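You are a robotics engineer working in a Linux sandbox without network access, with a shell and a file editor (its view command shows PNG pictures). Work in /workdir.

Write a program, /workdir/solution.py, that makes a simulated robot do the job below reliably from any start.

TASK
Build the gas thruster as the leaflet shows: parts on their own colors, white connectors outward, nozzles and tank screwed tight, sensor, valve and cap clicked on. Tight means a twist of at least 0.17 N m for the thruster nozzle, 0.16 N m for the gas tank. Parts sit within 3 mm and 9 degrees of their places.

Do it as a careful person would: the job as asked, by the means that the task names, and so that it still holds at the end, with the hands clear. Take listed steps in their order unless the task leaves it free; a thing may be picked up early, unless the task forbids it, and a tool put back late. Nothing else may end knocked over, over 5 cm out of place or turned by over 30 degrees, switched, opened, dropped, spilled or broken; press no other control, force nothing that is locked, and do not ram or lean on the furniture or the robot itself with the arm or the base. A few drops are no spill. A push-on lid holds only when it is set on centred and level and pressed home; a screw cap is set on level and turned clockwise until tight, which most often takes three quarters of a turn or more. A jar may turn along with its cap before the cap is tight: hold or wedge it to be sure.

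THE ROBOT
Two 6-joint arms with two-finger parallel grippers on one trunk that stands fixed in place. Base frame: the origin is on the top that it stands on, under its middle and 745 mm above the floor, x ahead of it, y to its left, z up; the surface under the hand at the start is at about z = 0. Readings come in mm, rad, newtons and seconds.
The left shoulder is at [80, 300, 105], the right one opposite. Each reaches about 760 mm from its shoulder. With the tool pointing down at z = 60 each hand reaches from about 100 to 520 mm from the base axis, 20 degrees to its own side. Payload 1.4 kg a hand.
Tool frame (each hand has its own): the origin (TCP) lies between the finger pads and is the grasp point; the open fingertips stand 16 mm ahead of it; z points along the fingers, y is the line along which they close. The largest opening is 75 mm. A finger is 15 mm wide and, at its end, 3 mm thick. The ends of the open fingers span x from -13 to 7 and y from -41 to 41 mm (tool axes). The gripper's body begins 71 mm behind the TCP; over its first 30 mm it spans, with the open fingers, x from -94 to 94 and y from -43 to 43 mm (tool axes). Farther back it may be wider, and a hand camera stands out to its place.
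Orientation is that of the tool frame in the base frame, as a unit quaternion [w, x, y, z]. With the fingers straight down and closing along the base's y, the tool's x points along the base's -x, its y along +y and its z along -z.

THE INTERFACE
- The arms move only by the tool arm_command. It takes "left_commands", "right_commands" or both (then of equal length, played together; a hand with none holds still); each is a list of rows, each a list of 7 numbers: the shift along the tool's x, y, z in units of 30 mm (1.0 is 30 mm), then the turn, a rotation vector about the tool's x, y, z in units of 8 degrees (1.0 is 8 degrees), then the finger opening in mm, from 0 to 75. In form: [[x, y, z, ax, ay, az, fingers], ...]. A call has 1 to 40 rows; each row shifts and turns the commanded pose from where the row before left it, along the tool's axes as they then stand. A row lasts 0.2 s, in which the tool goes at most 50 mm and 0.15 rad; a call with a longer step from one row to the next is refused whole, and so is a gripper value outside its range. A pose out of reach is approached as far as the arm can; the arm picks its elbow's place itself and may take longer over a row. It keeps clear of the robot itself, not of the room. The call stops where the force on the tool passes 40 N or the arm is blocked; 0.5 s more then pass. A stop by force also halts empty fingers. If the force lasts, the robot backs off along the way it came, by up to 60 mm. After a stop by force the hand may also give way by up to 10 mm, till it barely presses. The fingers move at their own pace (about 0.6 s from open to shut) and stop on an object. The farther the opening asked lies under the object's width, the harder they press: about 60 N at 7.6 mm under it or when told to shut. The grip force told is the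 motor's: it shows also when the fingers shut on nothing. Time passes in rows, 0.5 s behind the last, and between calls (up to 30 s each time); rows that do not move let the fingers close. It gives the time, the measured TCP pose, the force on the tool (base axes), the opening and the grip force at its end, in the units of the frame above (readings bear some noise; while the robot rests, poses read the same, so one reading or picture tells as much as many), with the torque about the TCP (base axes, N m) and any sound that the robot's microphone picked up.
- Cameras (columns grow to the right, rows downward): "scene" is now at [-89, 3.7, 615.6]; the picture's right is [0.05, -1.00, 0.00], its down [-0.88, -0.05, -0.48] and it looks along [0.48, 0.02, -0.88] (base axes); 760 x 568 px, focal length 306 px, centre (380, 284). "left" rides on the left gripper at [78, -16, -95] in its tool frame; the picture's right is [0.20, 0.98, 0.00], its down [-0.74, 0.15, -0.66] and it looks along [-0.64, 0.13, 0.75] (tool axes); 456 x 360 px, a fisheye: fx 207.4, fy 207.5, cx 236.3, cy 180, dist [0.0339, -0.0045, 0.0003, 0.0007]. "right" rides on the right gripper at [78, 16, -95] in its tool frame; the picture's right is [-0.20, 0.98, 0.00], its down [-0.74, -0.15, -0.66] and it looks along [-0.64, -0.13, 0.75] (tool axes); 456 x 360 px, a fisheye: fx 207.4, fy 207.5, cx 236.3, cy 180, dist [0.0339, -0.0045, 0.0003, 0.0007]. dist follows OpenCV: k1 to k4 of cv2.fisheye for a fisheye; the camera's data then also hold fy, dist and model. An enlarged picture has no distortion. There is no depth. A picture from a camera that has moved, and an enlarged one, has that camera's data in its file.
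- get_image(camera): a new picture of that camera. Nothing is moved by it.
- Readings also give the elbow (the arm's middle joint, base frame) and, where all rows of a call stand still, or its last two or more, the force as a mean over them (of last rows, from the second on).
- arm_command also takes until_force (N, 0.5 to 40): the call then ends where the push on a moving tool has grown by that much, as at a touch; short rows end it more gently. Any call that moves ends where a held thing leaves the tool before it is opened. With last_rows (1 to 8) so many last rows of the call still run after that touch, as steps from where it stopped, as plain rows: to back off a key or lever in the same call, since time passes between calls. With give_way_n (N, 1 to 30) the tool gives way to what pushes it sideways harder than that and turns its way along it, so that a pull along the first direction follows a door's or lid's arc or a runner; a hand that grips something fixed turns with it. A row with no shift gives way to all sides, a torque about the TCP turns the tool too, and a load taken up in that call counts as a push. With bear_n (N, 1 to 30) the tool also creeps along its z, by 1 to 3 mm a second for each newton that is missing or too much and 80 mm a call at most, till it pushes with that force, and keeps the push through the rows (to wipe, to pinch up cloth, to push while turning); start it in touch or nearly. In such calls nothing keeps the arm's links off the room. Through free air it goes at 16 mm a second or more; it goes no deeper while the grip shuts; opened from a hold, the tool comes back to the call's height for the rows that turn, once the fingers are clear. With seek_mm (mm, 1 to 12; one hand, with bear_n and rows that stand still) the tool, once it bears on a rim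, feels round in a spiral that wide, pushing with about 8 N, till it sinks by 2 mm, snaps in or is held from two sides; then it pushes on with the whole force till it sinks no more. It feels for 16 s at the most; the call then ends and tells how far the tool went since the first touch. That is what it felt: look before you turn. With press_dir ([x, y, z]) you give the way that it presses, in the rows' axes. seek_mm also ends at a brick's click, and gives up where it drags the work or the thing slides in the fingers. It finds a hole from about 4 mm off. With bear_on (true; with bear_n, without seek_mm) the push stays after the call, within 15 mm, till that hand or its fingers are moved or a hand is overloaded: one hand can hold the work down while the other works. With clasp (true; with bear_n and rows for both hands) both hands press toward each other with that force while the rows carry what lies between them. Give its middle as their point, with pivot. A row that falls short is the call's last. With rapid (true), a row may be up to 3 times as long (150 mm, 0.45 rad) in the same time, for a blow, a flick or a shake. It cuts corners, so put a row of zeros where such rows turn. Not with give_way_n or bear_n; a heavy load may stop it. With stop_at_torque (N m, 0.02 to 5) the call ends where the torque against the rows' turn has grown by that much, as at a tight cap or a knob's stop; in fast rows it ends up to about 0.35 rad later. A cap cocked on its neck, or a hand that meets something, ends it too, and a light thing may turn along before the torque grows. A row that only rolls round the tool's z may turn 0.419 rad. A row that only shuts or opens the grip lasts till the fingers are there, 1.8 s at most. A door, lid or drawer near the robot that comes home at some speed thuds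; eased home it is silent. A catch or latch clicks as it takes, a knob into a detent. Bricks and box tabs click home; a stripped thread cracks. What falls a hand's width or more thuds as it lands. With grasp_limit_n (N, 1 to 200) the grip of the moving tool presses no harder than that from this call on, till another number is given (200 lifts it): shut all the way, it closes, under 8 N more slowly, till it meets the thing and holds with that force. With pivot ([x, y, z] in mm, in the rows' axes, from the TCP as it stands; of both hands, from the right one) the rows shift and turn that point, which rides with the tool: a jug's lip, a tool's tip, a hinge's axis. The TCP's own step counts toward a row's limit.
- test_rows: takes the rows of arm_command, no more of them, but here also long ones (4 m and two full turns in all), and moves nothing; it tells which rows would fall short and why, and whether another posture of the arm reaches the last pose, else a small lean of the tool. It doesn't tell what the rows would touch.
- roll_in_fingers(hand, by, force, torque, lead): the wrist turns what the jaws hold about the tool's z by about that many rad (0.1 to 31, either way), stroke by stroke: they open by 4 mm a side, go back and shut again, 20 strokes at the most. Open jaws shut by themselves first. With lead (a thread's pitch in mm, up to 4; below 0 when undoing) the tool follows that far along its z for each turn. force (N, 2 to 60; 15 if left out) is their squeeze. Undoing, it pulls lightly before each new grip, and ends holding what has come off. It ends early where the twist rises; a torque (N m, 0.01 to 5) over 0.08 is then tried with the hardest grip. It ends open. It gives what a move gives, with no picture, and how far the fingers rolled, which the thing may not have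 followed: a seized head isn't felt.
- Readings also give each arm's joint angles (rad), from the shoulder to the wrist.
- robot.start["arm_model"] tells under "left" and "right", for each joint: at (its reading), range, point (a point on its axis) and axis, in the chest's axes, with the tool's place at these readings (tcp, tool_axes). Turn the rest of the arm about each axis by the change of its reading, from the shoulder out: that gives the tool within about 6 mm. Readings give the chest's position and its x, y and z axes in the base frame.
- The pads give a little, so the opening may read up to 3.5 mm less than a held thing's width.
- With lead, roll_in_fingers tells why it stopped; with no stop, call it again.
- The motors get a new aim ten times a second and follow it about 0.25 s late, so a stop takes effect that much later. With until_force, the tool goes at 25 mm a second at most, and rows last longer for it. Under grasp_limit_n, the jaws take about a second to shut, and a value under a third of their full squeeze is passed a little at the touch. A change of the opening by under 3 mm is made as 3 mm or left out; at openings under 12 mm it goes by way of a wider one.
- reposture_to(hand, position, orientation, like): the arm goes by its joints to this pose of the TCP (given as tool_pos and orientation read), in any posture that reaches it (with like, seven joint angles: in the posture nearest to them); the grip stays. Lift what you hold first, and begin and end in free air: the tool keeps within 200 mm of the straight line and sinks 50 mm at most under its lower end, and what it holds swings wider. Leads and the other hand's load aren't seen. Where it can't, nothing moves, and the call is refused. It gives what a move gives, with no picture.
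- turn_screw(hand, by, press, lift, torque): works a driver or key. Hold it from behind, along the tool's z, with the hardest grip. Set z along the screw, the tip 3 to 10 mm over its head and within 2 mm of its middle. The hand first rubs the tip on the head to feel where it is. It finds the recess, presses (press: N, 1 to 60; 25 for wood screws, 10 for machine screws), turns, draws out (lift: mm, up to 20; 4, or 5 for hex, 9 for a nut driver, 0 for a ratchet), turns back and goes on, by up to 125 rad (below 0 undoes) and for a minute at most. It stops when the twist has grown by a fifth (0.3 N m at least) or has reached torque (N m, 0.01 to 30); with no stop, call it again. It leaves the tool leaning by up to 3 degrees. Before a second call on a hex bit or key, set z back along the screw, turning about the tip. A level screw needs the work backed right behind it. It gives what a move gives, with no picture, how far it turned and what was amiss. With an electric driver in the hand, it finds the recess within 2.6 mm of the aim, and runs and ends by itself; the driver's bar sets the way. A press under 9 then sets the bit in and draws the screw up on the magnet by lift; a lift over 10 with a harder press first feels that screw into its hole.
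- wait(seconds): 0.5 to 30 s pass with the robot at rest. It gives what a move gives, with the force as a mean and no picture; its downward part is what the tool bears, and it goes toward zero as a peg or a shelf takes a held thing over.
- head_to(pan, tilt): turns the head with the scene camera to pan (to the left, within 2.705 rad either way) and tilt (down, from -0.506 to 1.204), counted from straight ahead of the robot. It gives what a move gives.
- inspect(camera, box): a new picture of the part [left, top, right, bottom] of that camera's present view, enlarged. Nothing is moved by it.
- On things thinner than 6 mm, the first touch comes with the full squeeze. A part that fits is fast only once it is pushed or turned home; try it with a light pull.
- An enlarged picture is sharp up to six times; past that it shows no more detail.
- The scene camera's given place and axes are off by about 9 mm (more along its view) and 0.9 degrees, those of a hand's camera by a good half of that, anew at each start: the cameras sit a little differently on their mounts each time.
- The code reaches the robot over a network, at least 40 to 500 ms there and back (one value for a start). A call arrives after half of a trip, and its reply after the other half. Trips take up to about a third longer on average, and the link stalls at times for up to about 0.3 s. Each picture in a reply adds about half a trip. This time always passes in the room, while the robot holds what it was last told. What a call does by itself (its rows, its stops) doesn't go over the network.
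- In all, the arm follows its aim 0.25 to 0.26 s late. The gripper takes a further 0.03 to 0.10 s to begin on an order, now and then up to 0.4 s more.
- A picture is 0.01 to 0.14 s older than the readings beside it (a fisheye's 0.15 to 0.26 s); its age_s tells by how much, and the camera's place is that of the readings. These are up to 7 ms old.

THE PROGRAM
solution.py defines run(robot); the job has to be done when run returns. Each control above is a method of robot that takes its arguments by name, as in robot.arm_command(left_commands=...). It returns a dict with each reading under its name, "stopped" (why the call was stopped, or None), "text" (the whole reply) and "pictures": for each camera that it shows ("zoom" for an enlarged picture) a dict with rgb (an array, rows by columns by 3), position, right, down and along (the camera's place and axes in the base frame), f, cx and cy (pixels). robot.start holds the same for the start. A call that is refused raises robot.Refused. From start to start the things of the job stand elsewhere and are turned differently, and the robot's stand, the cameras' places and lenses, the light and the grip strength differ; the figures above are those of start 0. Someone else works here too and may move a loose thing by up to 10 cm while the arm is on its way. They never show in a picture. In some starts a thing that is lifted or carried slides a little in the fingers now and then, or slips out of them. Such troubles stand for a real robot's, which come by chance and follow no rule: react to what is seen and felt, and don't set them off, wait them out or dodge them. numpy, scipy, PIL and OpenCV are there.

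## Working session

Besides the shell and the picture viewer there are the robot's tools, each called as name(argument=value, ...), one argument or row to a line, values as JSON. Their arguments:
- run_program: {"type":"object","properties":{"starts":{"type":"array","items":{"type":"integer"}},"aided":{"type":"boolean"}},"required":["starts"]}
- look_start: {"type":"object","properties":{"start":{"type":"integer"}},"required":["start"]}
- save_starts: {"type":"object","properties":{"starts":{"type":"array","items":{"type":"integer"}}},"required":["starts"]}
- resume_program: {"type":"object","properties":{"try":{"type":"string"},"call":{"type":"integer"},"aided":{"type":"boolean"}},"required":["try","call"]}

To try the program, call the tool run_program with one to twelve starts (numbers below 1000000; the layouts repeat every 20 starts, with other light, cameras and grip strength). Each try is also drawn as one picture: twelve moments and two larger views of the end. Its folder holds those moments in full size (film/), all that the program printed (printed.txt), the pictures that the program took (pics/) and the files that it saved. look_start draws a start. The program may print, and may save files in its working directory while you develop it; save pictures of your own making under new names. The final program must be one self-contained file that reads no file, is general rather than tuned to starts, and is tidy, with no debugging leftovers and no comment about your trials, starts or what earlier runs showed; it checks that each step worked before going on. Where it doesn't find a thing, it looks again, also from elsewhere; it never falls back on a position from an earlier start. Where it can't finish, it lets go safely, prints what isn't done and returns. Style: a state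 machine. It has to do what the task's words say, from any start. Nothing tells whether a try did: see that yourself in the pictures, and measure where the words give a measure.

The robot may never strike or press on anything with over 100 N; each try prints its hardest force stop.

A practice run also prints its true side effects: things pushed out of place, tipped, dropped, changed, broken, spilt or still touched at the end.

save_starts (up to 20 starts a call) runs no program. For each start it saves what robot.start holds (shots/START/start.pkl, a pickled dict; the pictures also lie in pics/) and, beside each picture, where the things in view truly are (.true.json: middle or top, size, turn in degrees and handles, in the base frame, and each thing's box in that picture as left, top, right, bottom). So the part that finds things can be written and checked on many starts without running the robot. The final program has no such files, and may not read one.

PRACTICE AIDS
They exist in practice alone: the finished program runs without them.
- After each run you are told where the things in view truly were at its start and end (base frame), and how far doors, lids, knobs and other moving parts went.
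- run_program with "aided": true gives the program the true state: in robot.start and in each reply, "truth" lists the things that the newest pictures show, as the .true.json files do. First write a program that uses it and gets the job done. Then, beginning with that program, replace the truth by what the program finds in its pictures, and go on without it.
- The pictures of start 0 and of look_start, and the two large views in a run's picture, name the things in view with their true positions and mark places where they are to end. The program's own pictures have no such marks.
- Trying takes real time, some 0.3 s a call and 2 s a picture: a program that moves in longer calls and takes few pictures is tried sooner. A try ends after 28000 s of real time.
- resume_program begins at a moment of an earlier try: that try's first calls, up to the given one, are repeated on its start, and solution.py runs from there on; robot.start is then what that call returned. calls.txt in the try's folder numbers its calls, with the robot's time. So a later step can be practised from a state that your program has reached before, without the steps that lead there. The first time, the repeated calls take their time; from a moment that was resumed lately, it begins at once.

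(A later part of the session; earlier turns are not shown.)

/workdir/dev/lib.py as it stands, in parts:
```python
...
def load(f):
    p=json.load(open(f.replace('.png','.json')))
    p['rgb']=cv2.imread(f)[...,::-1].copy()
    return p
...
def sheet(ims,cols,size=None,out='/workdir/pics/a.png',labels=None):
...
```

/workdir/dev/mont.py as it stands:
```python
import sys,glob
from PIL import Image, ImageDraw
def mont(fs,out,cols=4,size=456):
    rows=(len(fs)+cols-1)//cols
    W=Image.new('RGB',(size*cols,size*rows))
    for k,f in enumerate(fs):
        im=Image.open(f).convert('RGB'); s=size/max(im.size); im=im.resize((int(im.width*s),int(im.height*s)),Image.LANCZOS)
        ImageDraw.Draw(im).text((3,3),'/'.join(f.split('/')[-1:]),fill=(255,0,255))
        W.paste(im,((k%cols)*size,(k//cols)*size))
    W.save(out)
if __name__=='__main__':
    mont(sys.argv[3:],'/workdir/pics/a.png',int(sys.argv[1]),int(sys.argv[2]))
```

```bash
cd /workdir; grep -n "snap" runs/021_start4/log.txt | cut -c1-200; grep -n "cap" runs/021_start4/log.txt | head -8 | cut -c1-200; n=$(grep -n "does not click" runs/021_start4/log.txt | head -1 | cut -d: -f1); sed -n "$((n-28)),$((n+25))p" runs/021_start4/log.txt | cut -c1-230
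```

```text
361:[674 1246s]     * arm_command {} None {'heard': 'snap'}
385:[703 1298s]     * arm_command {} None {'heard': 'snap'}
403:[733 1348s]     * arm_command {} None {'heard': 'snap'}
394:[711 1308s] plan_leg 0.2s cap r tilt-9 lev15 spin270 at[ 466. -118.] c1.1 -> r tilt-9 lev15 spin255 at[ 264. -389.] c5.3 SEAT
396:[714 1315s] check r cap s0.93 n96 moved [-0.15 -0.22  0.  ] local [-0.06 -0.1   0.   -0.08 -0.06  0.  ]
398:[722 1326s] check_load cap s0.83 n44 gap 16.9 change [-0.56 -0.04  0.15 -0.25  0.1  -0.09]
401:[725 1338s] check_load cap s0.82 n42 gap 16.9 change [ 0.09  0.03 -0.08  0.04  0.15  0.02]
412:[739 1359s] click FAILED: the cap does not click 
413:[739 1359s] TROUBLE the cap does not click
419:[749 1375s] plan_regrip 0.1s cap r tilt-9 lev15 spin255 at[ 264. -389.] c4.7 -> r tilt-9 lev15 spin255 at[ 264. -389.] c4.7 SEAT
431:[765 1402s] click FAILED: the cap does not click 
[702 1296s]    ease moved [-0.19  0.23 -1.6   0.04 -0.04  0.06] lead [ -3.93   5.91 -19.24] F [-1.8  0.2 13.4] Tz 0.01
[703 1298s]     * arm_command {} None {'heard': 'snap'}
[703 1298s]    ease moved [ 0.09 -0.14 -4.83  0.09  0.22 -0.11] lead [ -6.11   8.55 -22.71] F [-0.7  0.6 15.2] Tz -0.01
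[704 1299s] click calls 4
[707 1304s] == VERIFY
[708 1304s]  check r manifold s0.81 n988 moved [-0.33  0.23  0.03] local [-0.33  0.04  0.49  0.03  0.18 -0.  ]
[709 1304s] check_seat s0.77 n53 [ 0.23 -0.41 -0.43  0.02  0.02  0.  ]
[709 1304s] == LOOK_ROUND
[711 1308s] true manifold off [-0.61 -0.65 -0.26]
[711 1308s] == CHOOSE
[711 1308s] plan_leg 0.2s cap r tilt-9 lev15 spin270 at[ 466. -118.] c1.1 -> r tilt-9 lev15 spin255 at[ 264. -389.] c5.3 SEAT
[711 1308s] == FETCH
[714 1315s] check r cap s0.93 n96 moved [-0.15 -0.22  0.  ] local [-0.06 -0.1   0.   -0.08 -0.06  0.  ]
[719 1323s] close_on gap 16.9 grip vs plan [-0.58  0.   -1.01]
[722 1326s] check_load cap s0.83 n44 gap 16.9 change [-0.56 -0.04  0.15 -0.25  0.1  -0.09]
[722 1326s] == CARRY
[724 1338s] == INSERT
[725 1338s] check_load cap s0.82 n42 gap 16.9 change [ 0.09  0.03 -0.08  0.04  0.15  0.02]
[726 1338s] check r manifold s0.81 n971 moved [-0.19 -0.19  0.04] local [-0.09 -0.53  0.37 -0.13 -0.01  0.07]
[733 1348s]     * arm_command {} None {'heard': 'snap'}
[733 1348s] sink to -5 () {'first': 8} calls 2 foot [-0.51 -0.67 -0.45] lead [ 0.11  0.54 -4.42] F [0.  0.3 0.8] Tz -0.01
[733 1348s] == FASTEN
[734 1351s]    ease moved [-1.64 -0.52 -1.33 -0.3   0.57 -0.12] lead [-20.71   2.72 -18.85] F [-0.1 -0.6  9.5] Tz 0.03
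[735 1352s]    ease moved [-0.99 -0.51 -0.59 -0.19  0.11 -0.05] lead [-31.97   4.63 -29.17] F [ 1.3 -1.4 17.1] Tz -0.04
[736 1354s]    ease moved [-1.93  1.13 -2.91  0.22  0.79 -0.05] lead [-43.05   5.01 -36.65] F [-0.2 -1.5 21.5] Tz -0.02
[737 1356s]    ease moved [-1.28  0.55 -1.11 -0.02  0.26 -0.15] lead [-51.6    5.4  -43.97] F [-0.3 -1.2 24.3] Tz 0.02
[738 1358s]    ease moved [-0.84 -0.42 -0.62 -0.18  0.23 -0.02] lead [-59.6    7.27 -50.28] F [ 0.   1.3 28.1] Tz -0.03
[739 1359s]    take_aim moved [ 6.08  0.27  5.98  0.24 -1.77  0.08] F [-2.   1.5  0.7] Tz 0.08
[739 1359s] click FAILED: the cap does not click 
[739 1359s] TROUBLE the cap does not click
[739 1359s] == RECOVER
[743 1364s] comes_off False [-1.19 -0.24  0.06]
[747 1371s] == LOOK_ROUND
[749 1375s] true manifold off [-1.44 -0.49 -0.3 ]
[749 1375s] == CHOOSE
[749 1375s] plan_regrip 0.1s cap r tilt-9 lev15 spin255 at[ 264. -389.] c4.7 -> r tilt-9 lev15 spin255 at[ 264. -389.] c4.7 SEAT
[749 1375s] == FETCH
[752 1382s] check r manifold s0.79 n1019 moved [-0.23  0.07 -0.12] local [-0.38  0.18  0.31 -0.07 -0.05 -0.2 ]
[756 1388s] close_on gap 16.9 grip vs plan [ 0.24  0.   -0.28]
[759 1392s] comes_off False [-1.01 -0.44  0.12]
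[759 1392s] == FASTEN
[760 1394s]    ease moved [-2.06 -1.34 -1.29 -0.38  0.48 -0.22] lead [-19.94   3.07 -18.79] F [ 0.2  2.5 10.4] Tz 0.0
[761 1396s]    ease moved [-0.56  0.15 -0.55 -0.17  0.21  0.12] lead [-31.7    3.71 -29.14] F [ 1.   0.  16.3] Tz 0.04
[762 1398s]    ease moved [-1.38  1.27 -2.83  0.15  0.74  0.1 ] lead [-42.89   3.68 -36.57] F [ 0.3  0.2 19.8] Tz 0.01
[763 1399s]    ease moved [-1.8   0.44 -1.56 -0.04  0.27 -0.09] lead [-50.67   4.3  -43.25] F [-1.  -0.1 24.7] Tz 0.01
[764 1401s]    ease moved [-0.52 -0.33 -0.4  -0.09  0.33  0.02] lead [-59.06   5.65 -49.74] F [-0.3  0.1 27.8] Tz 0.04
[765 1402s]    take_aim moved [ 6.12  0.08  6.01  0.3  -1.86  0.18] F [-0.4  0.3  0.9] Tz 0.0
[765 1402s] click FAILED: the cap does not click 
[765 1402s] TROUBLE the cap does not click
[765 1402s] == RECOVER
[769 1407s] comes_off False [-0.87 -0.33  0.07]
[773 1414s] == LOOK_ROUND
[775 1418s] true manifold off [-2.21 -0.56 -1.18]
[775 1418s] == CHOOSE
```

```bash
cd /workdir && grep -v "turn \|take_aim" runs/021_start3/log.txt | cut -c1-200 | head -210
```

```text
[0 0s] == LOOK_ROUND
[18 18s] true manifold off [0. 0. 0.]
[18 18s] new green valve coil [298.0, -550.0, 12.0]
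[32 31s] true manifold off [-5.  4.  0.]
[32 31s] == CHOOSE
[32 31s] plan_leg 1.0s blue coil r tilt0 lev14 spin0 at[436. -71.] c0.8 -> r tilt0 lev14 spin0 at[ 355. -384.] c2.3 SEAT
[32 31s] == LEARN_ARM
[35 36s] check r manifold s0.97 n414 moved [-2.11  0.13  1.3 ] local [-0.04  0.02  0.    0.02  0.04  0.  ]
[38 40s] check r manifold s0.95 n364 moved [-1.29  0.3  -1.32] local [-0.18 -0.06  0.06 -0.03 -0.07 -0.04]
[41 44s] check r manifold s0.98 n392 moved [ 2.41  1.2  -0.72] local [ 0.27  0.99  0.15  0.14 -0.18  0.02]
[44 49s] check r manifold s0.95 n351 moved [ 0.47 -0.11 -0.06] local [ 0.16 -0.03 -0.04 -0.07 -0.08 -0.07]
[47 53s] check r manifold s0.93 n392 moved [0.12 0.05 0.06] local [-0.05  0.07 -0.25  0.    0.08 -0.01]
[50 58s] check r manifold s0.82 n337 moved [-0.14  0.14  0.  ] local [ 0.28  0.29 -0.19  0.05  0.01  0.19]
[53 64s] check r manifold s1.00 n433 moved [-0.28 -0.08 -0.13] local [-0.37  0.05 -0.08  0.15 -0.09 -0.11]
[56 69s] check r manifold s0.91 n375 moved [0.07 0.02 0.03] local [ 0.43  0.04 -0.18  0.   -0.08  0.2 ]
[56 69s] == LOOK_ROUND
[59 74s] true manifold off [-4.26  2.33  0.85]
[59 74s] == CHOOSE
[59 74s] plan_leg 0.7s blue coil r tilt0 lev14 spin0 at[436. -71.] c0.9 -> r tilt0 lev14 spin0 at[ 355. -383.] c2.3 SEAT
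[59 74s] == FETCH
[62 80s] check r blue coil s0.86 n128 moved [0.34 0.15 0.07] local [-0.02  0.59 -1.35 -0.2   0.26  0.2 ]
[68 88s] close_on gap 23.4 grip vs plan [ 0.95  0.   -0.  ]
[71 91s] check_load blue coil s0.75 n72 gap 23.4 change [ 1.53  0.88  0.8  -0.19 -0.72  0.4 ]
[71 91s] == CARRY
[72 98s] == INSERT
[73 98s] check_load blue coil s0.73 n72 gap 23.4 change [-0.68  0.05  3.37  0.15 -2.72 -0.1 ]
[74 98s] check r manifold s0.99 n397 moved [ 0.11 -0.16 -0.03] local [-0.03 -0.28  0.1   0.    0.1  -0.13]
[81 106s] sink to -7.0 () {'first': 8} calls 2 foot [ 0.06  0.21 23.58] lead [-1.75 -0.16 -5.21] F [ 4.  -0.6  4.2] Tz 0.01
[82 112s] wiggle 7.0 foot [ 0.96  1.15 21.27] lead [-1.   -1.11 -0.68]
[85 116s] sink to -7.0 () {} calls 3 foot [ 0.71 -1.55 -0.7 ] lead [-2.16  0.64 -6.31] F [ 4.2 -1.8  7.5] Tz 0.0
[85 116s] == FASTEN
[88 120s] == VERIFY
[89 120s]  check r manifold s0.99 n476 moved [-0.32  0.19  0.1 ] local [-0.19 -0.16  0.3  -0.1   0.17  0.  ]
[90 120s] check_seat s0.97 n84 [-0.24  0.02 -0.46 -0.02  0.22 -0.33]
[90 120s] == LOOK_ROUND
[92 124s] true manifold off [-2.51  1.06  0.06]
[92 124s] == CHOOSE
[92 124s] plan_leg 0.5s green coil r tilt0 lev14 spin90 across at[ 294. -548.] c2.9 -> r tilt0 lev14 spin90 across at[ 208. -429.] c4.2 SEAT
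[92 124s] == FETCH
[95 129s] check r green coil s0.85 n110 moved [ 1.73 -1.89 -0.  ] local [-0.04 -0.17  0.36 -0.52  0.03 -0.01]
[101 137s] close_on gap 32.1 grip vs plan [ 0.02  0.   -0.62]
[104 140s] check_load green coil s0.90 n94 gap 32.1 change [ 0.2   0.88 -0.   -0.06  0.91 -0.09]
[104 140s] == CARRY
[105 146s] == INSERT
[106 146s] check_load green coil s0.78 n82 gap 32.1 change [-0.08 -0.02  0.2   0.07 -0.16 -0.11]
[107 146s] check r manifold s0.96 n439 moved [ 0.16 -0.49  0.05] local [ 0.19 -0.39  0.07 -0.16  0.12 -0.02]
[114 155s] sink to -7.0 () {'first': 8} calls 2 foot [ 1.47 -1.12 22.73] lead [-0.28  0.84 -3.72] F [-0.1 -0.5  3.5] Tz 0.0
[115 161s] wiggle 7.0 foot [ 0.31 -0.75 19.08] lead [-0.12  0.79  0.69]
[117 164s] sink to -7.0 () {} calls 2 foot [ 0.43 -0.04  2.88] lead [-0.73  1.35 -4.91] F [ 0.2 -0.5  6. ] Tz -0.03
[118 169s] wiggle 7.0 foot [ 0.01 -0.49  3.05] lead [ 0.11  0.47 -3.15]
[119 175s] wiggle 8.0 foot [ 0.48 -0.23  2.83] lead [-0.39  0.33 -2.77]
[120 180s] wiggle 9.0 foot [0.69 0.1  2.94] lead [-0.78  0.02 -3.13]
[121 186s] wiggle 10.0 foot [ 0.36 -0.94  3.17] lead [-0.54  0.73 -3.27]
[121 186s] == FASTEN
[124 190s] == VERIFY
[125 190s]  check r manifold s0.92 n498 moved [0.04 0.44 0.29] local [-0.15  0.01 -0.09 -0.01  0.14  0.  ]
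[126 190s] check_seat s0.97 n96 [ 0.06  0.13 -1.38 -1.04  0.23 -0.32]
[126 190s] == LOOK_ROUND
[128 194s] true manifold off [-1.8   0.64 -0.14]
[128 194s] == CHOOSE
[128 194s] plan_leg 6.5s green coil r tilt18 lev14 spin180 at[ 451. -637.] c1.7 -> r tilt18 lev14 spin180 at[ 250. -120.] c1.0 STOP
[128 194s] == FETCH
[131 206s] check r green coil s0.83 n106 moved [ 0.3  -0.12 -0.07] local [ 0.42 -0.28 -0.37 -0.31 -0.42 -0.21]
[141 217s] close_on gap 23.4 grip vs plan [-0.68 -0.   -1.05]
[144 220s] check_load green coil s0.73 n68 gap 23.4 change [-1.02  0.78  0.34  0.23  0.21  0.44]
[144 220s] == SET_ASIDE
[148 231s] sink to -9 () {} calls 1 foot [-0.75 -0.2  -0.93] lead [-0.25 -0.18 -6.56] F [-0.1 -0.2  6.6] Tz -0.02
[152 236s] check r green coil s0.88 n113 moved [ 0.7  -0.96 -0.72] local [ 0.31  0.32 -0.62 -0.3   0.41 -0.25]
[152 236s] == LOOK_ROUND
[154 239s] true manifold off [-0.36  0.06  0.09]
[154 239s] == CHOOSE
[154 239s] plan_leg 0.4s green coil r tilt0 lev14 spin180 at[ 250. -120.] c0.6 -> r tilt0 lev14 spin180 at[ 232. -344.] c2.3 SEAT
[154 239s] == FETCH
[157 244s] check r green coil s0.90 n113 moved [-0.23  0.41 -0.01] local [-0.21  0.56 -0.47 -0.41  0.37 -0.02]
[162 251s] close_on gap 23.4 grip vs plan [ 0.29 -0.   -0.45]
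[165 254s] check_load green coil s0.68 n68 gap 23.4 change [0.03 0.75 0.7  0.03 1.83 0.25]
[165 254s] == CARRY
[166 259s] == INSERT
[167 259s] check_load green coil s0.65 n66 gap 23.4 change [ 0.29  0.24 -0.39 -0.25 -0.75 -0.52]
[168 259s] check r manifold s0.86 n255 moved [ 0.25 -0.35 -0.04] local [-0.31 -0.17  0.11  0.21  0.34 -0.1 ]
[174 266s] sink to -7.0 () {'first': 8} calls 1 foot [ 1.95 -0.26 32.14] lead [-1.06 -0.02 -4.41] F [ 1.6 -1.2  4.3] Tz 0.0
[175 271s] wiggle 7.0 foot [-0.5   0.47 27.09] lead [ 0.5  -0.52  2.06]
[179 277s] sink to -7.0 () {} calls 4 foot [ 1.52 -0.7  -0.97] lead [-1.58  0.42 -6.03] F [ 1.9 -1.6  7.7] Tz -0.01
[179 277s] == FASTEN
[182 282s] == VERIFY
[183 282s]  check r manifold s0.92 n405 moved [0.3  0.83 0.15] local [-0.28  0.13  0.28  0.1   0.17  0.  ]
[184 282s] check_seat s0.79 n87 [ 0.31  0.19 -0.1   0.13 -0.17 -0.56]
[184 282s] == LOOK_ROUND
[186 285s] true manifold off [-0.93 -0.36 -0.03]
[186 285s] == CHOOSE
[186 285s] plan_leg 3.6s blue coil r tilt-27 lev14 spin180 at[ 149. -244.] c2.1 -> r tilt-27 lev14 spin180 at[160. -90.] c1.5 STOP
[186 285s] == FETCH
[189 294s] check r blue coil s0.95 n123 moved [0.61 0.3  0.16] local [ 0.28  0.14 -0.41 -0.22  0.18  0.5 ]
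[197 303s] TROUBLE the blue coil or something by it is in the way of the fingers
[197 303s] == RECOVER
[200 307s] == LOOK_ROUND
[202 312s] true manifold off [-0.54 -0.19 -0.07]
[202 312s] new blue valve coil [151.0, -248.0, 12.0]
[202 312s] == CHOOSE
[202 312s] plan_leg 4.0s blue coil r tilt-18 lev14 spin90 across slant at[ 149. -244.] c6.8 -> r tilt-18 lev14 spin90 across at[ 325. -464.] c6.5 SEAT
[202 312s] == FETCH
[205 320s] check r blue coil s0.82 n106 moved [-0.41  0.51  0.24] local [-0.07  0.03  0.45 -0.4   0.02  0.05]
[213 329s] close_on FAILED: the blue coil did not come between the fingers 
[213 329s] TROUBLE the blue coil did not come between the fingers
[213 329s] == RECOVER
[216 334s] == LOOK_ROUND
[218 337s] true manifold off [-0.56 -0.16 -0.07]
[218 337s] new blue valve coil [151.0, -247.0, 12.0]
[218 337s] == CHOOSE
[218 337s] plan_leg 4.1s blue coil r tilt-45 lev20 spin180 at[ 149. -243.] c3.7 -> r tilt-45 lev20 spin180 at[190.   0.] c3.0 STOP
[218 337s] == FETCH
[221 347s] check r blue coil s0.80 n100 moved [ 1.22  0.53 -0.08] local [ 0.04  0.   -0.06 -0.13 -0.24 -0.01]
[230 357s] TROUBLE the blue coil or something by it is in the way of the fingers
[230 357s] == RECOVER
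[233 362s] == LOOK_ROUND
[235 366s] true manifold off [-0.53 -0.16 -0.08]
[235 366s] new blue valve coil [151.0, -247.0, 12.0]
[235 366s] == CHOOSE
[235 366s] plan_leg 3.9s blue coil r tilt-27 lev14 spin90 across at[ 149. -243.] c6.6 -> r tilt-27 lev14 spin90 across at[ 325. -464.] c9.0 SEAT
[235 366s] == FETCH
[238 375s] check r blue coil s0.87 n74 moved [ 0.39 -0.29 -0.31] local [ 0.03 -0.02 -0.35 -0.04  0.03 -0.06]
[243 381s] close_on gap 32.1 grip vs plan [-0.03  0.   -0.42]
[246 384s] check_load blue coil s0.92 n91 gap 32.1 change [-0.4   0.99 -0.11 -0.14 -0.46  0.01]
[246 384s] == CARRY
[247 389s] == INSERT
[248 389s] check_load blue coil s0.78 n82 gap 32.1 change [ 0.09  0.05 -0.31  0.06 -0.05 -0.05]
[249 389s] check r manifold s0.90 n386 moved [-0.58 -0.83 -0.27] local [-0.16 -0.66 -0.28 -0.31 -0.07 -0.29]
[256 398s] sink to -7.0 () {'first': 8} calls 2 foot [ 0.59 -0.1  23.79] lead [ 0.14 -2.45 -4.8 ] F [-5.6  1.   3. ] Tz 0.05
[257 403s] wiggle 7.0 foot [-0.61 -0.16 20.42] lead [0.76 0.11 0.34]
[259 406s] sink to -7.0 () {} calls 2 foot [0.51 0.28 5.72] lead [-0.12 -0.09 -6.77] F [0.4 1.1 3.8] Tz -0.04
[260 412s] wiggle 7.0 foot [-0.6  -0.75  5.89] lead [ 0.63  0.56 -3.17]
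[261 418s] wiggle 8.0 foot [-0.51  0.01  5.94] lead [ 0.51  0.08 -3.04]
[262 423s] wiggle 9.0 foot [ 0.55 -0.59  5.56] lead [-0.6   0.58 -2.62]
[263 429s] wiggle 10.0 foot [ 0.45 -1.56  5.79] lead [-0.58  1.56 -3.2 ]
[263 429s] TROUBLE the blue coil sticks 6 mm over its seat
[263 429s] == RECOVER
[264 430s] == LIFT_OFF
[265 433s] == INSERT
[266 433s] check_load blue coil s0.70 n73 gap 32.1 change [ 0.17  0.17 -0.33 -0.63 -0.03 -0.11]
[267 433s] check r manifold s0.90 n347 moved [ 0.08 -0.18 -0.52] local [ 0.   -0.18 -0.26 -0.25  0.14  0.07]
[272 439s] sink to -7.0 () {'first': 8} calls 1 foot [ 1.64 -1.75 33.66] lead [-0.89  0.71 -3.65] F [2.  0.9 2.8] Tz -0.01
[273 444s] wiggle 7.0 foot [-1.46  0.32 29.74] lead [ 1.39 -0.3   1.  ]
[274 446s] sink to -7.0 () {} calls 1 foot [ 1.05  0.22 24.34] lead [ 0.33 -0.52 -4.58] F [-1.3 -1.4  4.2] Tz 0.03
[275 452s] wiggle 7.0 foot [ 0.26  0.89 21.35] lead [-0.19 -0.84 -0.01]
[277 455s] sink to -7.0 () {} calls 2 foot [ 0.75 -0.89  6.25] lead [-1.36 -0.01 -6.7 ] F [2.5 0.1 2.8] Tz -0.05
[278 460s] wiggle 7.0 foot [ 0.22 -0.42  6.6 ] lead [-0.14  0.39 -3.37]
[279 466s] wiggle 8.0 foot [ 0.1  -0.1   6.58] lead [-0.17  0.15 -2.95]
[280 471s] wiggle 9.0 foot [1.12 0.87 6.68] lead [-1.03 -0.76 -3.13]
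[281 477s] wiggle 10.0 foot [ 1.5  -0.02  6.72] lead [-1.65 -0.13 -3.  ]
[281 477s] TROUBLE the blue coil sticks 6 mm over its seat
[281 477s] == RECOVER
[282 478s] == LIFT_OFF
[283 481s] == INSERT
[284 481s] check_load blue coil s0.72 n71 gap 32.1 change [-0.16 -0.22  0.37  0.3   0.04  0.26]
[285 481s] check r manifold s0.92 n356 moved [-0.55  1.01  0.46] local [-0.06 -0.09 -0.57 -0.16  0.2   0.06]
[291 488s] sink to -7.0 () {'first': 8} calls 2 foot [ 0.77 -1.79 24.43] lead [-0.62  1.48 -7.71] F [3.  0.6 5. ] Tz -0.01
[292 494s] wiggle 7.0 foot [-0.53  0.18 21.59] lead [ 0.62 -0.11 -0.15]
[294 497s] sink to -7.0 () {} calls 2 foot [1.34 0.24 6.37] lead [-1.09 -0.29 -6.74] F [0.1 0.7 2.7] Tz -0.03
[295 502s] wiggle 7.0 foot [ 0.08 -0.92  6.5 ] lead [-0.08  0.77 -3.14]
[296 508s] wiggle 8.0 foot [0.6  0.51 6.56] lead [-0.64 -0.56 -3.03]
[297 514s] wiggle 9.0 foot [1.68 0.9  6.57] lead [-1.65 -0.66 -3.04]
[298 519s] wiggle 10.0 foot [ 1.54 -0.72  6.38] lead [-1.86  0.57 -2.7 ]
[298 519s] TROUBLE the blue coil sticks 6 mm over its seat
[298 519s] == RECOVER
[299 520s] == LIFT_OFF
[300 523s] == PUT_BACK
[304 536s] sink to -9 () {} calls 1 foot [ 2.42  0.72 -0.28] lead [-1.55 -2.1  -6.69] F [-1.7 -0.9  4.3] Tz 0.0
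[308 540s] check r blue coil s0.84 n71 moved [-0.56  1.24 -0.74] local [-0.04  0.08 -0.28  0.02  0.04 -0.26]
[308 540s] == LOOK_ROUND
[310 546s] true manifold off [1.54 0.87 0.26]
[310 546s] == CHOOSE
[310 546s] plan_leg 0.3s blue coil r tilt9 lev14 spin0 at[ 251. -119.] c0.7 -> r tilt9 lev14 spin0 at[ 324. -464.] c3.0 SEAT
[310 546s] == FETCH
[313 551s] check r blue coil s0.95 n112 moved [ 0.    0.15 -0.14] local [ 0.12  0.24 -0.23 -0.07  0.14 -0.18]
[317 556s] close_on gap 23.4 grip vs plan [ 0.16  0.   -0.21]
[320 560s] check_load blue coil s0.82 n69 gap 23.4 change [0.07 0.8  0.46 0.21 0.59 0.91]
[320 560s] == CARRY
[321 563s]    * arm_command {} stopped in row 7 (right hand): the held thing left the tool; the commanded pose is now the measured one {}
[321 563s] TROUBLE the blue coil has left the fingers
[321 563s] == RECOVER
[324 568s] == LOOK_ROUND
[326 570s] true manifold off [1.48 0.92 0.25]
[326 570s] new blue valve coil [309.0, -294.0, 12.0]
[326 570s] == CHOOSE
[326 570s] plan_leg 0.3s blue coil r tilt0 lev14 spin0 at[ 311. -290.] c1.3 -> r tilt0 lev14 spin0 at[ 324. -464.] c3.4 SEAT
[326 570s] == FETCH
[329 576s] check r blue coil s0.91 n110 moved [ 0.51 -0.69 -0.24] local [-0.16 -0.25 -0.67  0.35 -0.28 -0.05]
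[338 586s] close_on gap 23.4 grip vs plan [0.15 0.   0.66]
[341 589s] check_load blue coil s0.75 n69 gap 23.4 change [-0.94  0.9   0.08 -0.16 -0.85  0.25]
[341 589s] == CARRY
[342 595s] == INSERT
[343 595s] check_load blue coil s0.76 n71 gap 23.4 change [ 0.1   0.05 -0.03  0.01  0.34 -0.03]
[344 595s] check r manifold s0.88 n445 moved [0.74 0.21 0.28] local [-0.11 -0.   -0.03 -0.01  0.14  0.02]
[350 604s] sink to -7.0 () {'first': 8} calls 4 foot [0.69 0.35 0.03] lead [-1.29  0.16 -4.67] F [1.1 0.  2.3] Tz 0.0
[350 604s] == FASTEN
[353 609s] == VERIFY
[354 609s]  check r manifold s0.91 n524 moved [0.4  0.65 0.11] local [-0.17  0.03 -0.    0.01  0.18  0.02]
[355 609s] check_seat s0.98 n89 [ 0.74 -0.01  0.59  0.17  0.71 -0.14]
[355 609s] == LOOK_ROUND
[357 612s] true manifold off [ 0.37  0.03 -0.14]
[357 612s] == CHOOSE
[357 612s] plan_leg 1.7s nozzle r tilt0 lev15 spin210 at[ 291. -608.] c0.8 -> r tilt0 lev15 spin270 stroke210 at[ 207. -427.] c3.9 SEAT
[357 612s] == FETCH
[360 619s] check r nozzle s0.83 n150 moved [-0.81 -0.8   0.  ] local [-0.47 -0.53 -0.25  0.06 -0.06  0.08]
[366 626s] close_on gap 21.6 grip vs plan [-0.28 -0.   -0.09]
[369 630s] check_load nozzle s0.65 n72 gap 21.6 change [-3.46  0.62  2.89 -0.38  1.42  0.02]
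[369 630s] == CARRY
[370 636s] == INSERT
[371 636s] check_load nozzle s0.66 n72 gap 21.3 change [-0.8   0.06 -1.35 -0.29  0.21  0.02]
[372 636s] check r manifold s0.84 n372 moved [0.39 0.09 0.12] local [ 0.35  0.23 -0.23  0.1  -0.14  0.14]
```

```bash
cd /workdir && grep -n "check_load\|TROUBLE\|plan_leg" runs/021_start1/log.txt | cut -c1-190 | grep -i "sensor"; grep -n "check_load\|TROUBLE\|plan_leg" runs/021_start3/log.txt | grep nozzle | cut -c1-190;  grep -h "plan_leg" runs/021_start4/log.txt | cut -c1-190
```

```text
372:[664 1143s] plan_leg 0.5s sensor r tilt27 lev18 spin315 at[267. 188.] c1.6 -> r tilt27 lev18 spin0 at[ 435. -296.] c6.0 SEAT
376:[679 1163s] check_load sensor s0.96 n54 gap 16.9 change [-0.02  0.34  0.07 -0.07  0.13  0.08]
379:[681 1170s] check_load FAILED: the sensor does not sit in the fingers as it should s0.43 n23
380:[681 1170s] TROUBLE the sensor does not sit in the fingers as it should
384:[684 1172s] check_load FAILED: the sensor does not sit in the fingers as it should s0.41 n23
385:[684 1172s] TROUBLE the sensor does not sit in the fingers as it should
389:[687 1175s] check_load FAILED: the sensor does not sit in the fingers as it should s0.43 n23
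390:[687 1175s] TROUBLE the sensor does not sit in the fingers as it should
399:[699 1198s] plan_leg 0.5s sensor r tilt0 lev18 spin150 at[161.  89.] c0.8 -> r tilt0 lev18 spin0 at[ 435. -296.] c2.3 SEAT
403:[710 1215s] check_load sensor s0.95 n48 gap 16.7 change [-1.16  0.41  0.09 -0.27 -0.19 -0.  ]
406:[712 1222s] check_load sensor s0.93 n46 gap 16.7 change [ 0.    0.02 -0.11  0.01 -0.11  0.  ]
202:[357 612s] plan_leg 1.7s nozzle r tilt0 lev15 spin210 at[ 291. -608.] c0.8 -> r tilt0 lev15 spin270 stroke210 at[ 207. -427.] c3.9 SEAT
206:[369 630s] check_load nozzle s0.65 n72 gap 21.6 change [-3.46  0.62  2.89 -0.38  1.42  0.02]
209:[371 636s] check_load nozzle s0.66 n72 gap 21.3 change [-0.8   0.06 -1.35 -0.29  0.21  0.02]
254:[445 790s] plan_leg 1.4s nozzle r tilt0 lev15 spin60 at[ 459. -168.] c0.9 -> r tilt0 lev15 spin270 stroke195 at[ 354. -381.] c4.1 SEAT
258:[456 806s] check_load FAILED: the nozzle does not sit in the fingers as it should s0.30 n34
259:[456 806s] TROUBLE the nozzle does not sit in the fingers as it should
267:[467 830s] plan_leg 1.4s nozzle r tilt0 lev15 spin60 at[160. -88.] c0.6 -> r tilt0 lev15 spin270 stroke210 at[ 236. -341.] c4.1 SEAT
271:[481 849s] check_load nozzle s0.72 n79 gap 21.3 change [-0.36  0.89  0.2  -0.28 -0.   -0.  ]
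274:[483 853s] check_load nozzle s0.80 n90 gap 21.3 change [ 0.6   0.    0.91  0.18 -0.16  0.  ]
318:[556 1006s] plan_leg 1.1s nozzle r tilt0 lev15 spin195 at[306.  94.] c1.4 -> r tilt0 lev15 spin285 stroke210 at[ 353. -382.] c4.2 SEAT
322:[568 1025s] check_load nozzle s0.70 n82 gap 21.9 change [-0.87  1.02  0.7  -0.18 -0.12 -0.  ]
325:[570 1030s] check_load nozzle s0.89 n103 gap 21.9 change [-0.17 -0.03  0.11  0.04 -0.18  0.  ]
368:[642 1182s] plan_leg 0.2s nozzle r tilt0 lev15 spin225 at[ 392. -618.] c1.4 -> r tilt0 lev15 spin270 stroke210 at[ 324. -465.] c4.4 SEAT
372:[652 1197s] check_load nozzle s0.62 n81 gap 22.8 change [-0.35  0.9  -0.18 -0.02  0.03  0.  ]
375:[654 1205s] check_load nozzle s0.82 n108 gap 22.8 change [-0.03  0.1  -0.14 -0.11 -0.13 -0.  ]
[32 40s] plan_leg 1.0s green coil r tilt0 lev14 spin0 at[ 389. -466.] c0.7 -> r tilt0 lev14 spin0 at[ 307. -413.] c2.2 SEAT
[59 87s] plan_leg 0.7s green coil r tilt0 lev14 spin0 at[ 389. -466.] c0.7 -> r tilt0 lev14 spin0 at[ 295. -410.] c2.2 SEAT
[91 136s] plan_leg 0.6s green coil r tilt9 lev14 spin0 at[ 518. -272.] c1.0 -> r tilt9 lev14 spin0 at[ 354. -340.] c3.0 SEAT
[128 192s] plan_leg 0.5s blue coil r tilt-9 lev14 spin0 at[318. -98.] c0.9 -> r tilt-9 lev14 spin0 at[ 259. -264.] c3.7 SEAT
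[158 238s] plan_leg 0.2s blue coil r tilt0 lev14 spin180 slant at[ 379. -261.] c4.2 -> r tilt0 lev14 spin180 at[ 204. -332.] c2.3 SEAT
[189 290s] plan_leg 1.6s nozzle r tilt0 lev15 spin120 at[ 175. -114.] c0.6 -> r tilt0 lev15 spin90 stroke195 at[ 301. -408.] c4.2 SEAT
[282 492s] plan_leg 0.9s nozzle r tilt0 lev15 spin75 at[384. -85.] c0.7 -> r tilt0 lev15 spin90 stroke180 at[ 356. -342.] c4.4 SEAT
[373 688s] plan_leg 0.6s nozzle r tilt0 lev15 spin345 at[389.  17.] c1.9 -> r tilt0 lev15 spin165 stroke210 at[ 258. -266.] c4.4 SEAT
[455 868s] plan_leg 1.8s nozzle r tilt45 lev15 spin150 at[ 689. -487.] c3.4 -> r tilt45 lev15 spin45 at[160.   0.] c2.4 STOP
[480 915s] plan_leg 0.3s nozzle r tilt0 lev15 spin75 at[160.   3.] c0.6 -> r tilt0 lev15 spin0 stroke60 at[ 204. -335.] c6.9 SEAT
[655 1214s] plan_leg 1.0s sensor r tilt0 lev18 spin60 at[ 112. -131.] c0.6 -> r tilt0 lev18 spin0 at[ 234. -366.] c2.0 SEAT
[682 1256s] plan_leg 0.7s valve r tilt0 lev16 spin45 at[ 291. -178.] c0.6 -> r tilt0 lev16 spin75 at[ 311. -298.] c2.2 SEAT
[711 1308s] plan_leg 0.2s cap r tilt-9 lev15 spin270 at[ 466. -118.] c1.1 -> r tilt-9 lev15 spin255 at[ 264. -389.] c5.3 SEAT
```

```bash
cd /workdir && n=$(grep -n "plan_leg.*nozzle" runs/021_start4/log.txt | head -1 | cut -d: -f1); sed -n "$n,$((n+66))p" runs/021_start4/log.txt | cut -c1-170
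```

```text
[189 290s] plan_leg 1.6s nozzle r tilt0 lev15 spin120 at[ 175. -114.] c0.6 -> r tilt0 lev15 spin90 stroke195 at[ 301. -408.] c4.2 SEAT
[189 290s] == FETCH
[192 297s] check r nozzle s0.81 n147 moved [-0.36 -0.13 -0.  ] local [-0.05  0.07 -0.46  0.16  0.02 -0.06]
[197 305s] close_on gap 21.1 grip vs plan [ 0.1  -0.   -0.43]
[200 309s] check_load nozzle s0.85 n94 gap 21.1 change [ 0.67 -0.1  -0.08 -0.18 -0.75 -0.01]
[200 309s] == CARRY
[201 313s] == INSERT
[202 313s] check_load nozzle s0.80 n88 gap 21.1 change [ 0.06  0.02  0.02 -0.03  0.13 -0.  ]
[203 313s] check r manifold s0.95 n517 moved [ 0.12 -0.75 -0.16] local [ 0.51 -0.45 -0.27  0.08 -0.07 -0.14]
[209 322s] sink to -3 () {'first': 8} calls 1 foot [-0.53 -0.03  7.34] lead [ 0.12 -0.12 -3.97] F [0.6 0.8 2.1] Tz 0.02
[210 328s] wiggle 7.0 foot [-0.23 -0.53  4.67] lead [ 0.22  0.42 -0.32]
[211 329s] sink to -3 () {} calls 1 foot [ 0.49 -0.17  4.17] lead [-0.24  0.58 -7.17] F [ 0.2 -0.8  6.3] Tz 0.07
[211 329s] == FASTEN
[213 336s]   turn 195/195 total 195 moved [-2.02 -2.78 -1.34] lag -0.5 F [ 0.5 -1.3  5.9] Tz 0.06
[216 340s] comes_off False [-0.25 -0.67  0.4 ]
[220 350s] close_on gap 22.5 grip vs plan [-0.34  0.   -0.68]
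[221 356s]   turn 195/195 total 390 moved [-1.94 -3.15 -0.73] lag 0.2 F [ 2.7 -3.9  2.6] Tz 0.11
[225 366s] close_on gap 22.7 grip vs plan [-0.45  0.   -1.74]
[226 372s]   turn 195/195 total 584 moved [-1.97 -2.72 -0.84] lag -0.4 F [-0.8  0.4  1.1] Tz 0.09
[230 382s] close_on gap 21.3 grip vs plan [-0.62  0.   -2.13]
[231 388s]   turn 195/195 total 779 moved [-1.28 -2.08 -0.94] lag -0.4 F [-3.1  1.8 -0.7] Tz 0.08
[235 398s] close_on gap 22.5 grip vs plan [-0.02  0.   -2.26]
[236 404s]   turn 195/195 total 974 moved [-1.97 -3.14 -0.68] lag -0.3 F [ 0.4 -3.4  1.7] Tz 0.05
[240 414s] close_on gap 22.7 grip vs plan [-0.4   0.   -2.75]
[241 420s]   turn 195/195 total 1169 moved [-2.01 -3.83 -0.68] lag -0.5 F [ 2.  -2.1  2.6] Tz 0.03
[245 430s] close_on gap 21.4 grip vs plan [-0.41  0.   -3.52]
[247 434s]   turn 54/54 total 1222 moved [ 0.62 -0.87 -0.98] lag -0.8 F [ 0.8 -1.5  9.5] Tz 0.09
[248 436s]   turn 43/44 total 1266 moved [ 0.28 -1.62 -0.28] lag -0.4 F [ 1.1 -1.5  8.8] Tz 0.1
[249 439s]   turn 34/35 total 1300 moved [-0.82 -1.04 -0.14] lag -1.1 F [-1.7 -1.5  8.4] Tz 0.1
[250 441s]   turn 27/28 total 1327 moved [-1.38 -0.73 -0.44] lag -1.2 F [-1.5 -0.1  8.8] Tz 0.08
[251 443s]   turn 22/23 total 1349 moved [-0.95  0.37  0.14] lag -0.8 F [-1.7  0.3  8.6] Tz 0.02
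[252 445s]   turn 17/18 total 1366 moved [-0.66  0.72 -0.21] lag -0.8 F [-0.8 -0.9  7.9] Tz 0.11
[256 454s] close_on gap 22.7 grip vs plan [-0.79  0.   -4.34]
[258 458s]   turn 14/15 total 1381 moved [ 0.18  0.1  -1.07] lag -0.7 F [-1.5 -0.3  8. ] Tz 0.05
[259 459s]   turn 11/12 total 1392 moved [ 0.06 -0.5   0.06] lag -0.8 F [-0.4 -0.9  8.4] Tz 0.06
[260 461s]   turn 9/10 total 1401 moved [ 0.34 -0.22  0.  ] lag -0.8 F [-0.2 -0.1  8.8] Tz 0.06
[261 462s]   turn 7/8 total 1408 moved [ 0.15 -0.06 -0.21] lag -0.9 F [-3.4  0.7  6.6] Tz 0.05
[262 464s]   turn 7/7 total 1415 moved [ 0.1  -0.34 -0.07] lag -0.7 F [-0.7  1.   8.2] Tz 0.04
[263 465s]   turn 6/7 total 1422 moved [ 0.06 -0.02  0.06] lag -0.9 F [-1.2 -0.5  7.8] Tz 0.08
[264 467s]   turn 7/7 total 1428 moved [ 0.33 -0.64  0.07] lag -0.8 F [-0.4  0.1  8.2] Tz 0.05
[265 468s]   turn 7/7 total 1435 moved [-0.02 -0.19  0.1 ] lag -0.6 F [-2.   0.4  7.4] Tz 0.07
[266 470s]   turn 6/7 total 1441 moved [-0.22 -0.23 -0.12] lag -1.1 F [-1.1  0.7  8.2] Tz 0.14
[267 471s]   turn 6/7 total 1447 moved [-0.12 -0.33 -0.03] lag -1.6 F [-1.9  0.7  7.8] Tz 0.17
[268 473s]   turn 5/7 total 1452 moved [-0.   -0.16  0.3 ] lag -2.5 F [-1.5  0.5  6.2] Tz 0.28
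[269 474s]   turn 3/5 total 1454 moved [-0.18 -0.13 -0.07] lag -2.6 F [1.  0.3 8.1] Tz 0.29
[270 476s]   turn 3/5 total 1457 moved [ 0.09 -0.36 -0.23] lag -2.2 F [ 1.5 -1.3  9.1] Tz 0.25
[271 477s]   turn 3/5 total 1461 moved [-0.08  0.01 -0.08] lag -2.2 F [ 1.3 -1.4  9.5] Tz 0.23
[272 479s]   turn 4/5 total 1464 moved [ 0.21 -0.33 -0.17] lag -1.7 F [ 1.1 -1.6  9.3] Tz 0.17
[273 480s]   turn 5/7 total 1469 moved [-0.46 -0.01 -0.09] lag -2.4 F [ 0.4 -1.5  9.1] Tz 0.29
[274 482s]   turn 2/5 total 1471 moved [-0.26 -0.17 -0.09] lag -3.2 F [ 1.  -1.3  7.9] Tz 0.36
[275 483s]   turn 2/5 total 1473 moved [-0.02  0.02 -0.07] lag -3.4 F [ 1.1 -1.9  8.3] Tz 0.41
[278 488s] == VERIFY
[279 488s]  check r manifold s0.86 n548 moved [-0.44 -2.34  0.7 ] local [-0.25 -0.18  0.27 -0.07  0.18 -0.01]
[280 488s] check_seat s0.81 n126 [-0.15 -0.16 -0.73  0.26  0.15  0.  ]
[280 488s] == LOOK_ROUND
[282 492s] true manifold off [-0.62 -0.6  -0.2 ]
[282 492s] == CHOOSE
[282 492s] plan_leg 0.9s nozzle r tilt0 lev15 spin75 at[384. -85.] c0.7 -> r tilt0 lev15 spin90 stroke180 at[ 356. -342.] c4.4 SEAT
[282 492s] == FETCH
[285 500s] check r nozzle s0.80 n145 moved [ 0.69 -0.55  0.  ] local [ 0.32 -0.19 -0.19  0.15 -0.06  0.07]
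[291 508s] close_on gap 21.4 grip vs plan [ 0.7  -0.    0.29]
[294 512s] check_load nozzle s0.76 n85 gap 21.4 change [-0.07 -0.11 -0.14 -0.11  0.31  0.  ]
[294 512s] == CARRY
[295 517s] == INSERT
[296 517s] check_load nozzle s0.77 n85 gap 21.1 change [ 0.46 -0.05  0.02  0.04  0.1  -0.  ]
[297 517s] check r manifold s0.88 n580 moved [-0.07 -0.23 -0.08] local [-0.15 -0.11 -0.31  0.04  0.11 -0.07]
[301 524s] sink to -3 () {'first': 8} calls 2 foot [0.21 0.48 4.33] lead [-0.66 -0.35 -7.33] F [ 2.1 -0.1  6.7] Tz 0.01
```

```bash
cd /workdir && python3 dev/mont.py 4 360 runs/021_start1/o_0679.jpg runs/021_start1/o_0681.jpg runs/021_start1/o_0684.jpg runs/021_start1/o_0710.jpg runs/021_start3/o_0369.jpg runs/021_start3/o_0371.jpg runs/021_start3/o_0456.jpg runs/021_start3/o_0481.jpg; sed -n 254,266p runs/021_start3/log.txt | cut -c1-200
```

```text
[445 790s] plan_leg 1.4s nozzle r tilt0 lev15 spin60 at[ 459. -168.] c0.9 -> r tilt0 lev15 spin270 stroke195 at[ 354. -381.] c4.1 SEAT
[445 790s] == FETCH
[448 796s] check r nozzle s0.83 n150 moved [ 0.35  0.57 -0.  ] local [ 0.14  0.12 -0.45  0.02 -0.14 -0.  ]
[453 803s] close_on gap 21.6 grip vs plan [ 0.02 -0.   -0.5 ]
[456 806s] check_load FAILED: the nozzle does not sit in the fingers as it should s0.30 n34
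[456 806s] TROUBLE the nozzle does not sit in the fingers as it should
[456 806s] == RECOVER
[457 808s] == PUT_BACK
[461 822s] sink to -9 () {} calls 1 foot [-0.42  0.18 -0.4 ] lead [-0.27 -0.81 -6.98] F [0.5 1.4 7.2] Tz -0.01
[465 826s] check r nozzle s0.80 n145 moved [0.57 1.88 0.  ] local [ 0.15  0.24 -0.41  0.19  0.06  0.01]
[465 826s] == LOOK_ROUND
[467 830s] true manifold off [ 0.16  0.92 -0.46]
[467 830s] == CHOOSE
```

View /workdir/pics/a.png

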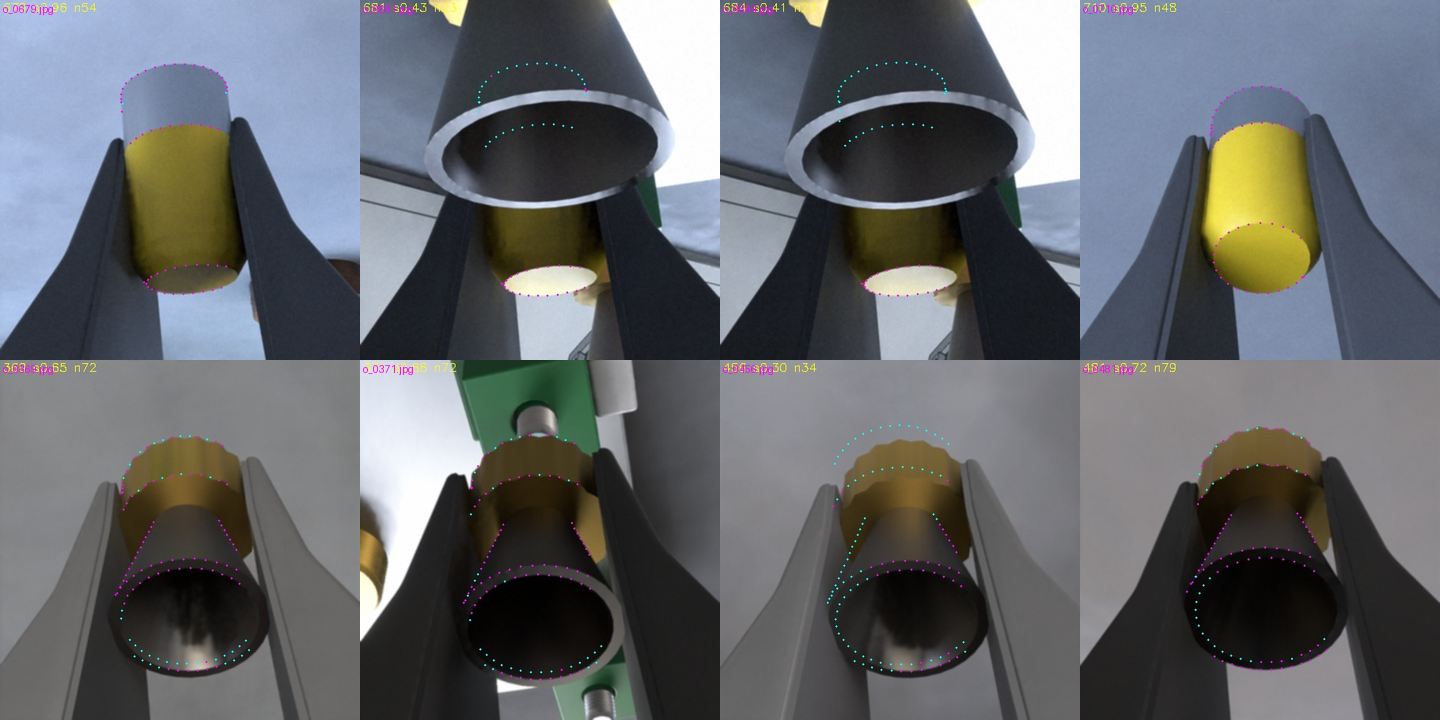

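```bash
cd /workdir && python3 - <<'E'
exec(open('dev/lib.py').read())
ims=[cv2.imread(f'shots/{s}/pics/000_scene.png')[...,::-1] for s in (1,3,4,5,13,15)]
sheet(ims,2,760,labels=[1,3,4,5,13,15])
E
cat runs/021_start3/pics/006_zoom.json | head -c 900; echo; python3 -c "
from PIL import Image; print(Image.open('/workdir/runs/021_start3/pics/006_zoom.png').size)"; python3 - <<'E'
import json
for s in (3,):
    T=json.load(open(f'/workdir/shots/{s}/pics/000_scene.true.json'))
    print(T.keys())
    for t in T['things']: print(t)
E
```

```text
{"position": [-94.9, -39.6, 620.6], "right": [-0.5194, -0.8545, 0.0], "down": [-0.7211, 0.4383, -0.5366], "along": [0.4586, -0.2787, -0.8438], "f": 1366.3, "cx": 1520.0, "cy": 416.0, "age_s": 0.026}
(760, 568)
dict_keys(['time_s', 'things'])
{'name': 'thruster manifold', 'centre': [278.0, -404.0, 24.0], 'size': [160.0, 130.0, 47.0], 'yaw': 163.0, 'tilt': 0, 'foot_top_z': [0.0, 47.0], 'box': [395, 202, 471, 273]}
{'name': 'blue valve coil', 'centre': [151.0, -248.0, 12.0], 'size': [33.0, 24.0, 24.0], 'yaw': -70.0, 'tilt': 0, 'foot_top_z': [0.0, 24.0], 'box': [396, 301, 413, 321]}
{'name': 'blue valve coil', 'centre': [434.0, -67.0, 12.0], 'size': [33.0, 24.0, 24.0], 'yaw': 121.0, 'tilt': 0, 'foot_top_z': [0.0, 24.0], 'box': [260, 241, 278, 260]}
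{'name': 'green valve coil', 'centre': [447.0, -635.0, 12.0], 'size': [33.0, 24.0, 24.0], 'yaw': 147.0, 'tilt': 0, 'foot_top_z': [0.0, 24.0], 'box': [457, 154, 469, 169]}
{'name': 'green valve coil', 'centre': [298.0, -550.0, 12.0], 'size': [33.0, 24.0, 24.0], 'yaw': -24.0, 'tilt': 0, 'foot_top_z': [0.0, 24.0], 'box': [468, 201, 483, 216]}
{'name': 'bronze filter', 'centre': [364.0, -264.0, 18.0], 'size': [12.0, 12.0, 36.0], 'yaw': -144.0, 'tilt': 0, 'foot_top_z': [0.0, 36.0], 'box': [357, 228, 363, 242]}
{'name': 'thruster nozzle', 'centre': [459.0, -168.0, 17.0], 'size': [24.0, 24.0, 34.0], 'yaw': -149.0, 'tilt': 0, 'foot_top_z': [0.0, 34.0], 'box': [297, 216, 310, 233]}
{'name': 'thruster nozzle', 'centre': [306.0, 94.0, 17.0], 'size': [24.0, 24.0, 34.0], 'yaw': 110.0, 'tilt': 0, 'foot_top_z': [0.0, 34.0], 'box': [202, 320, 222, 339]}
{'name': 'thruster nozzle', 'centre': [291.0, -608.0, 17.0], 'size': [24.0, 24.0, 34.0], 'yaw': 35.0, 'tilt': 0, 'foot_top_z': [0.0, 34.0], 'box': [489, 190, 500, 207]}
{'name': 'thruster nozzle', 'centre': [392.0, -618.0, 17.0], 'size': [24.0, 24.0, 34.0], 'yaw': -14.0, 'tilt': 0, 'foot_top_z': [0.0, 34.0], 'box': [466, 166, 478, 182]}
{'name': 'gas tank', 'centre': [438.0, -489.0, 49.0], 'size': [56.0, 56.0, 98.0], 'yaw': 16.0, 'tilt': 0, 'foot_top_z': [0.0, 98.0], 'box': [411, 152, 434, 191]}
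{'name': 'pressure sensor', 'centre': [377.0, 67.0, 17.0], 'size': [18.0, 18.0, 33.0], 'yaw': -24.0, 'tilt': 0, 'foot_top_z': [0.0, 33.0], 'box': [208, 289, 223, 304]}
{'name': 'relief valve', 'centre': [384.0, -131.0, 14.0], 'size': [18.0, 18.0, 28.0], 'yaw': -80.0, 'tilt': 0, 'foot_top_z': [0.0, 28.0], 'box': [298, 248, 308, 261]}
{'name': 'fill port cap', 'centre': [206.0, -237.0, 10.0], 'size': [18.0, 18.0, 19.0], 'yaw': -120.0, 'tilt': 0, 'foot_top_z': [0.0, 19.0], 'box': [382, 287, 391, 299]}
{'name': 'scorched rotor', 'centre': [245.0, 330.0, 8.0], 'size': [56.0, 56.0, 16.0], 'yaw': -90.0, 'tilt': 0, 'foot_top_z': [0.0, 16.0], 'box': [61, 410, 105, 449]}
{'name': 'leaflet', 'centre': [464.0, 580.0, 133.0], 'size': [420.0, 193.0, 265.0], 'yaw': -90.0, 'tilt': 0, 'foot_top_z': [0.0, 265.0], 'box': [0, 301, 53, 404]}
```

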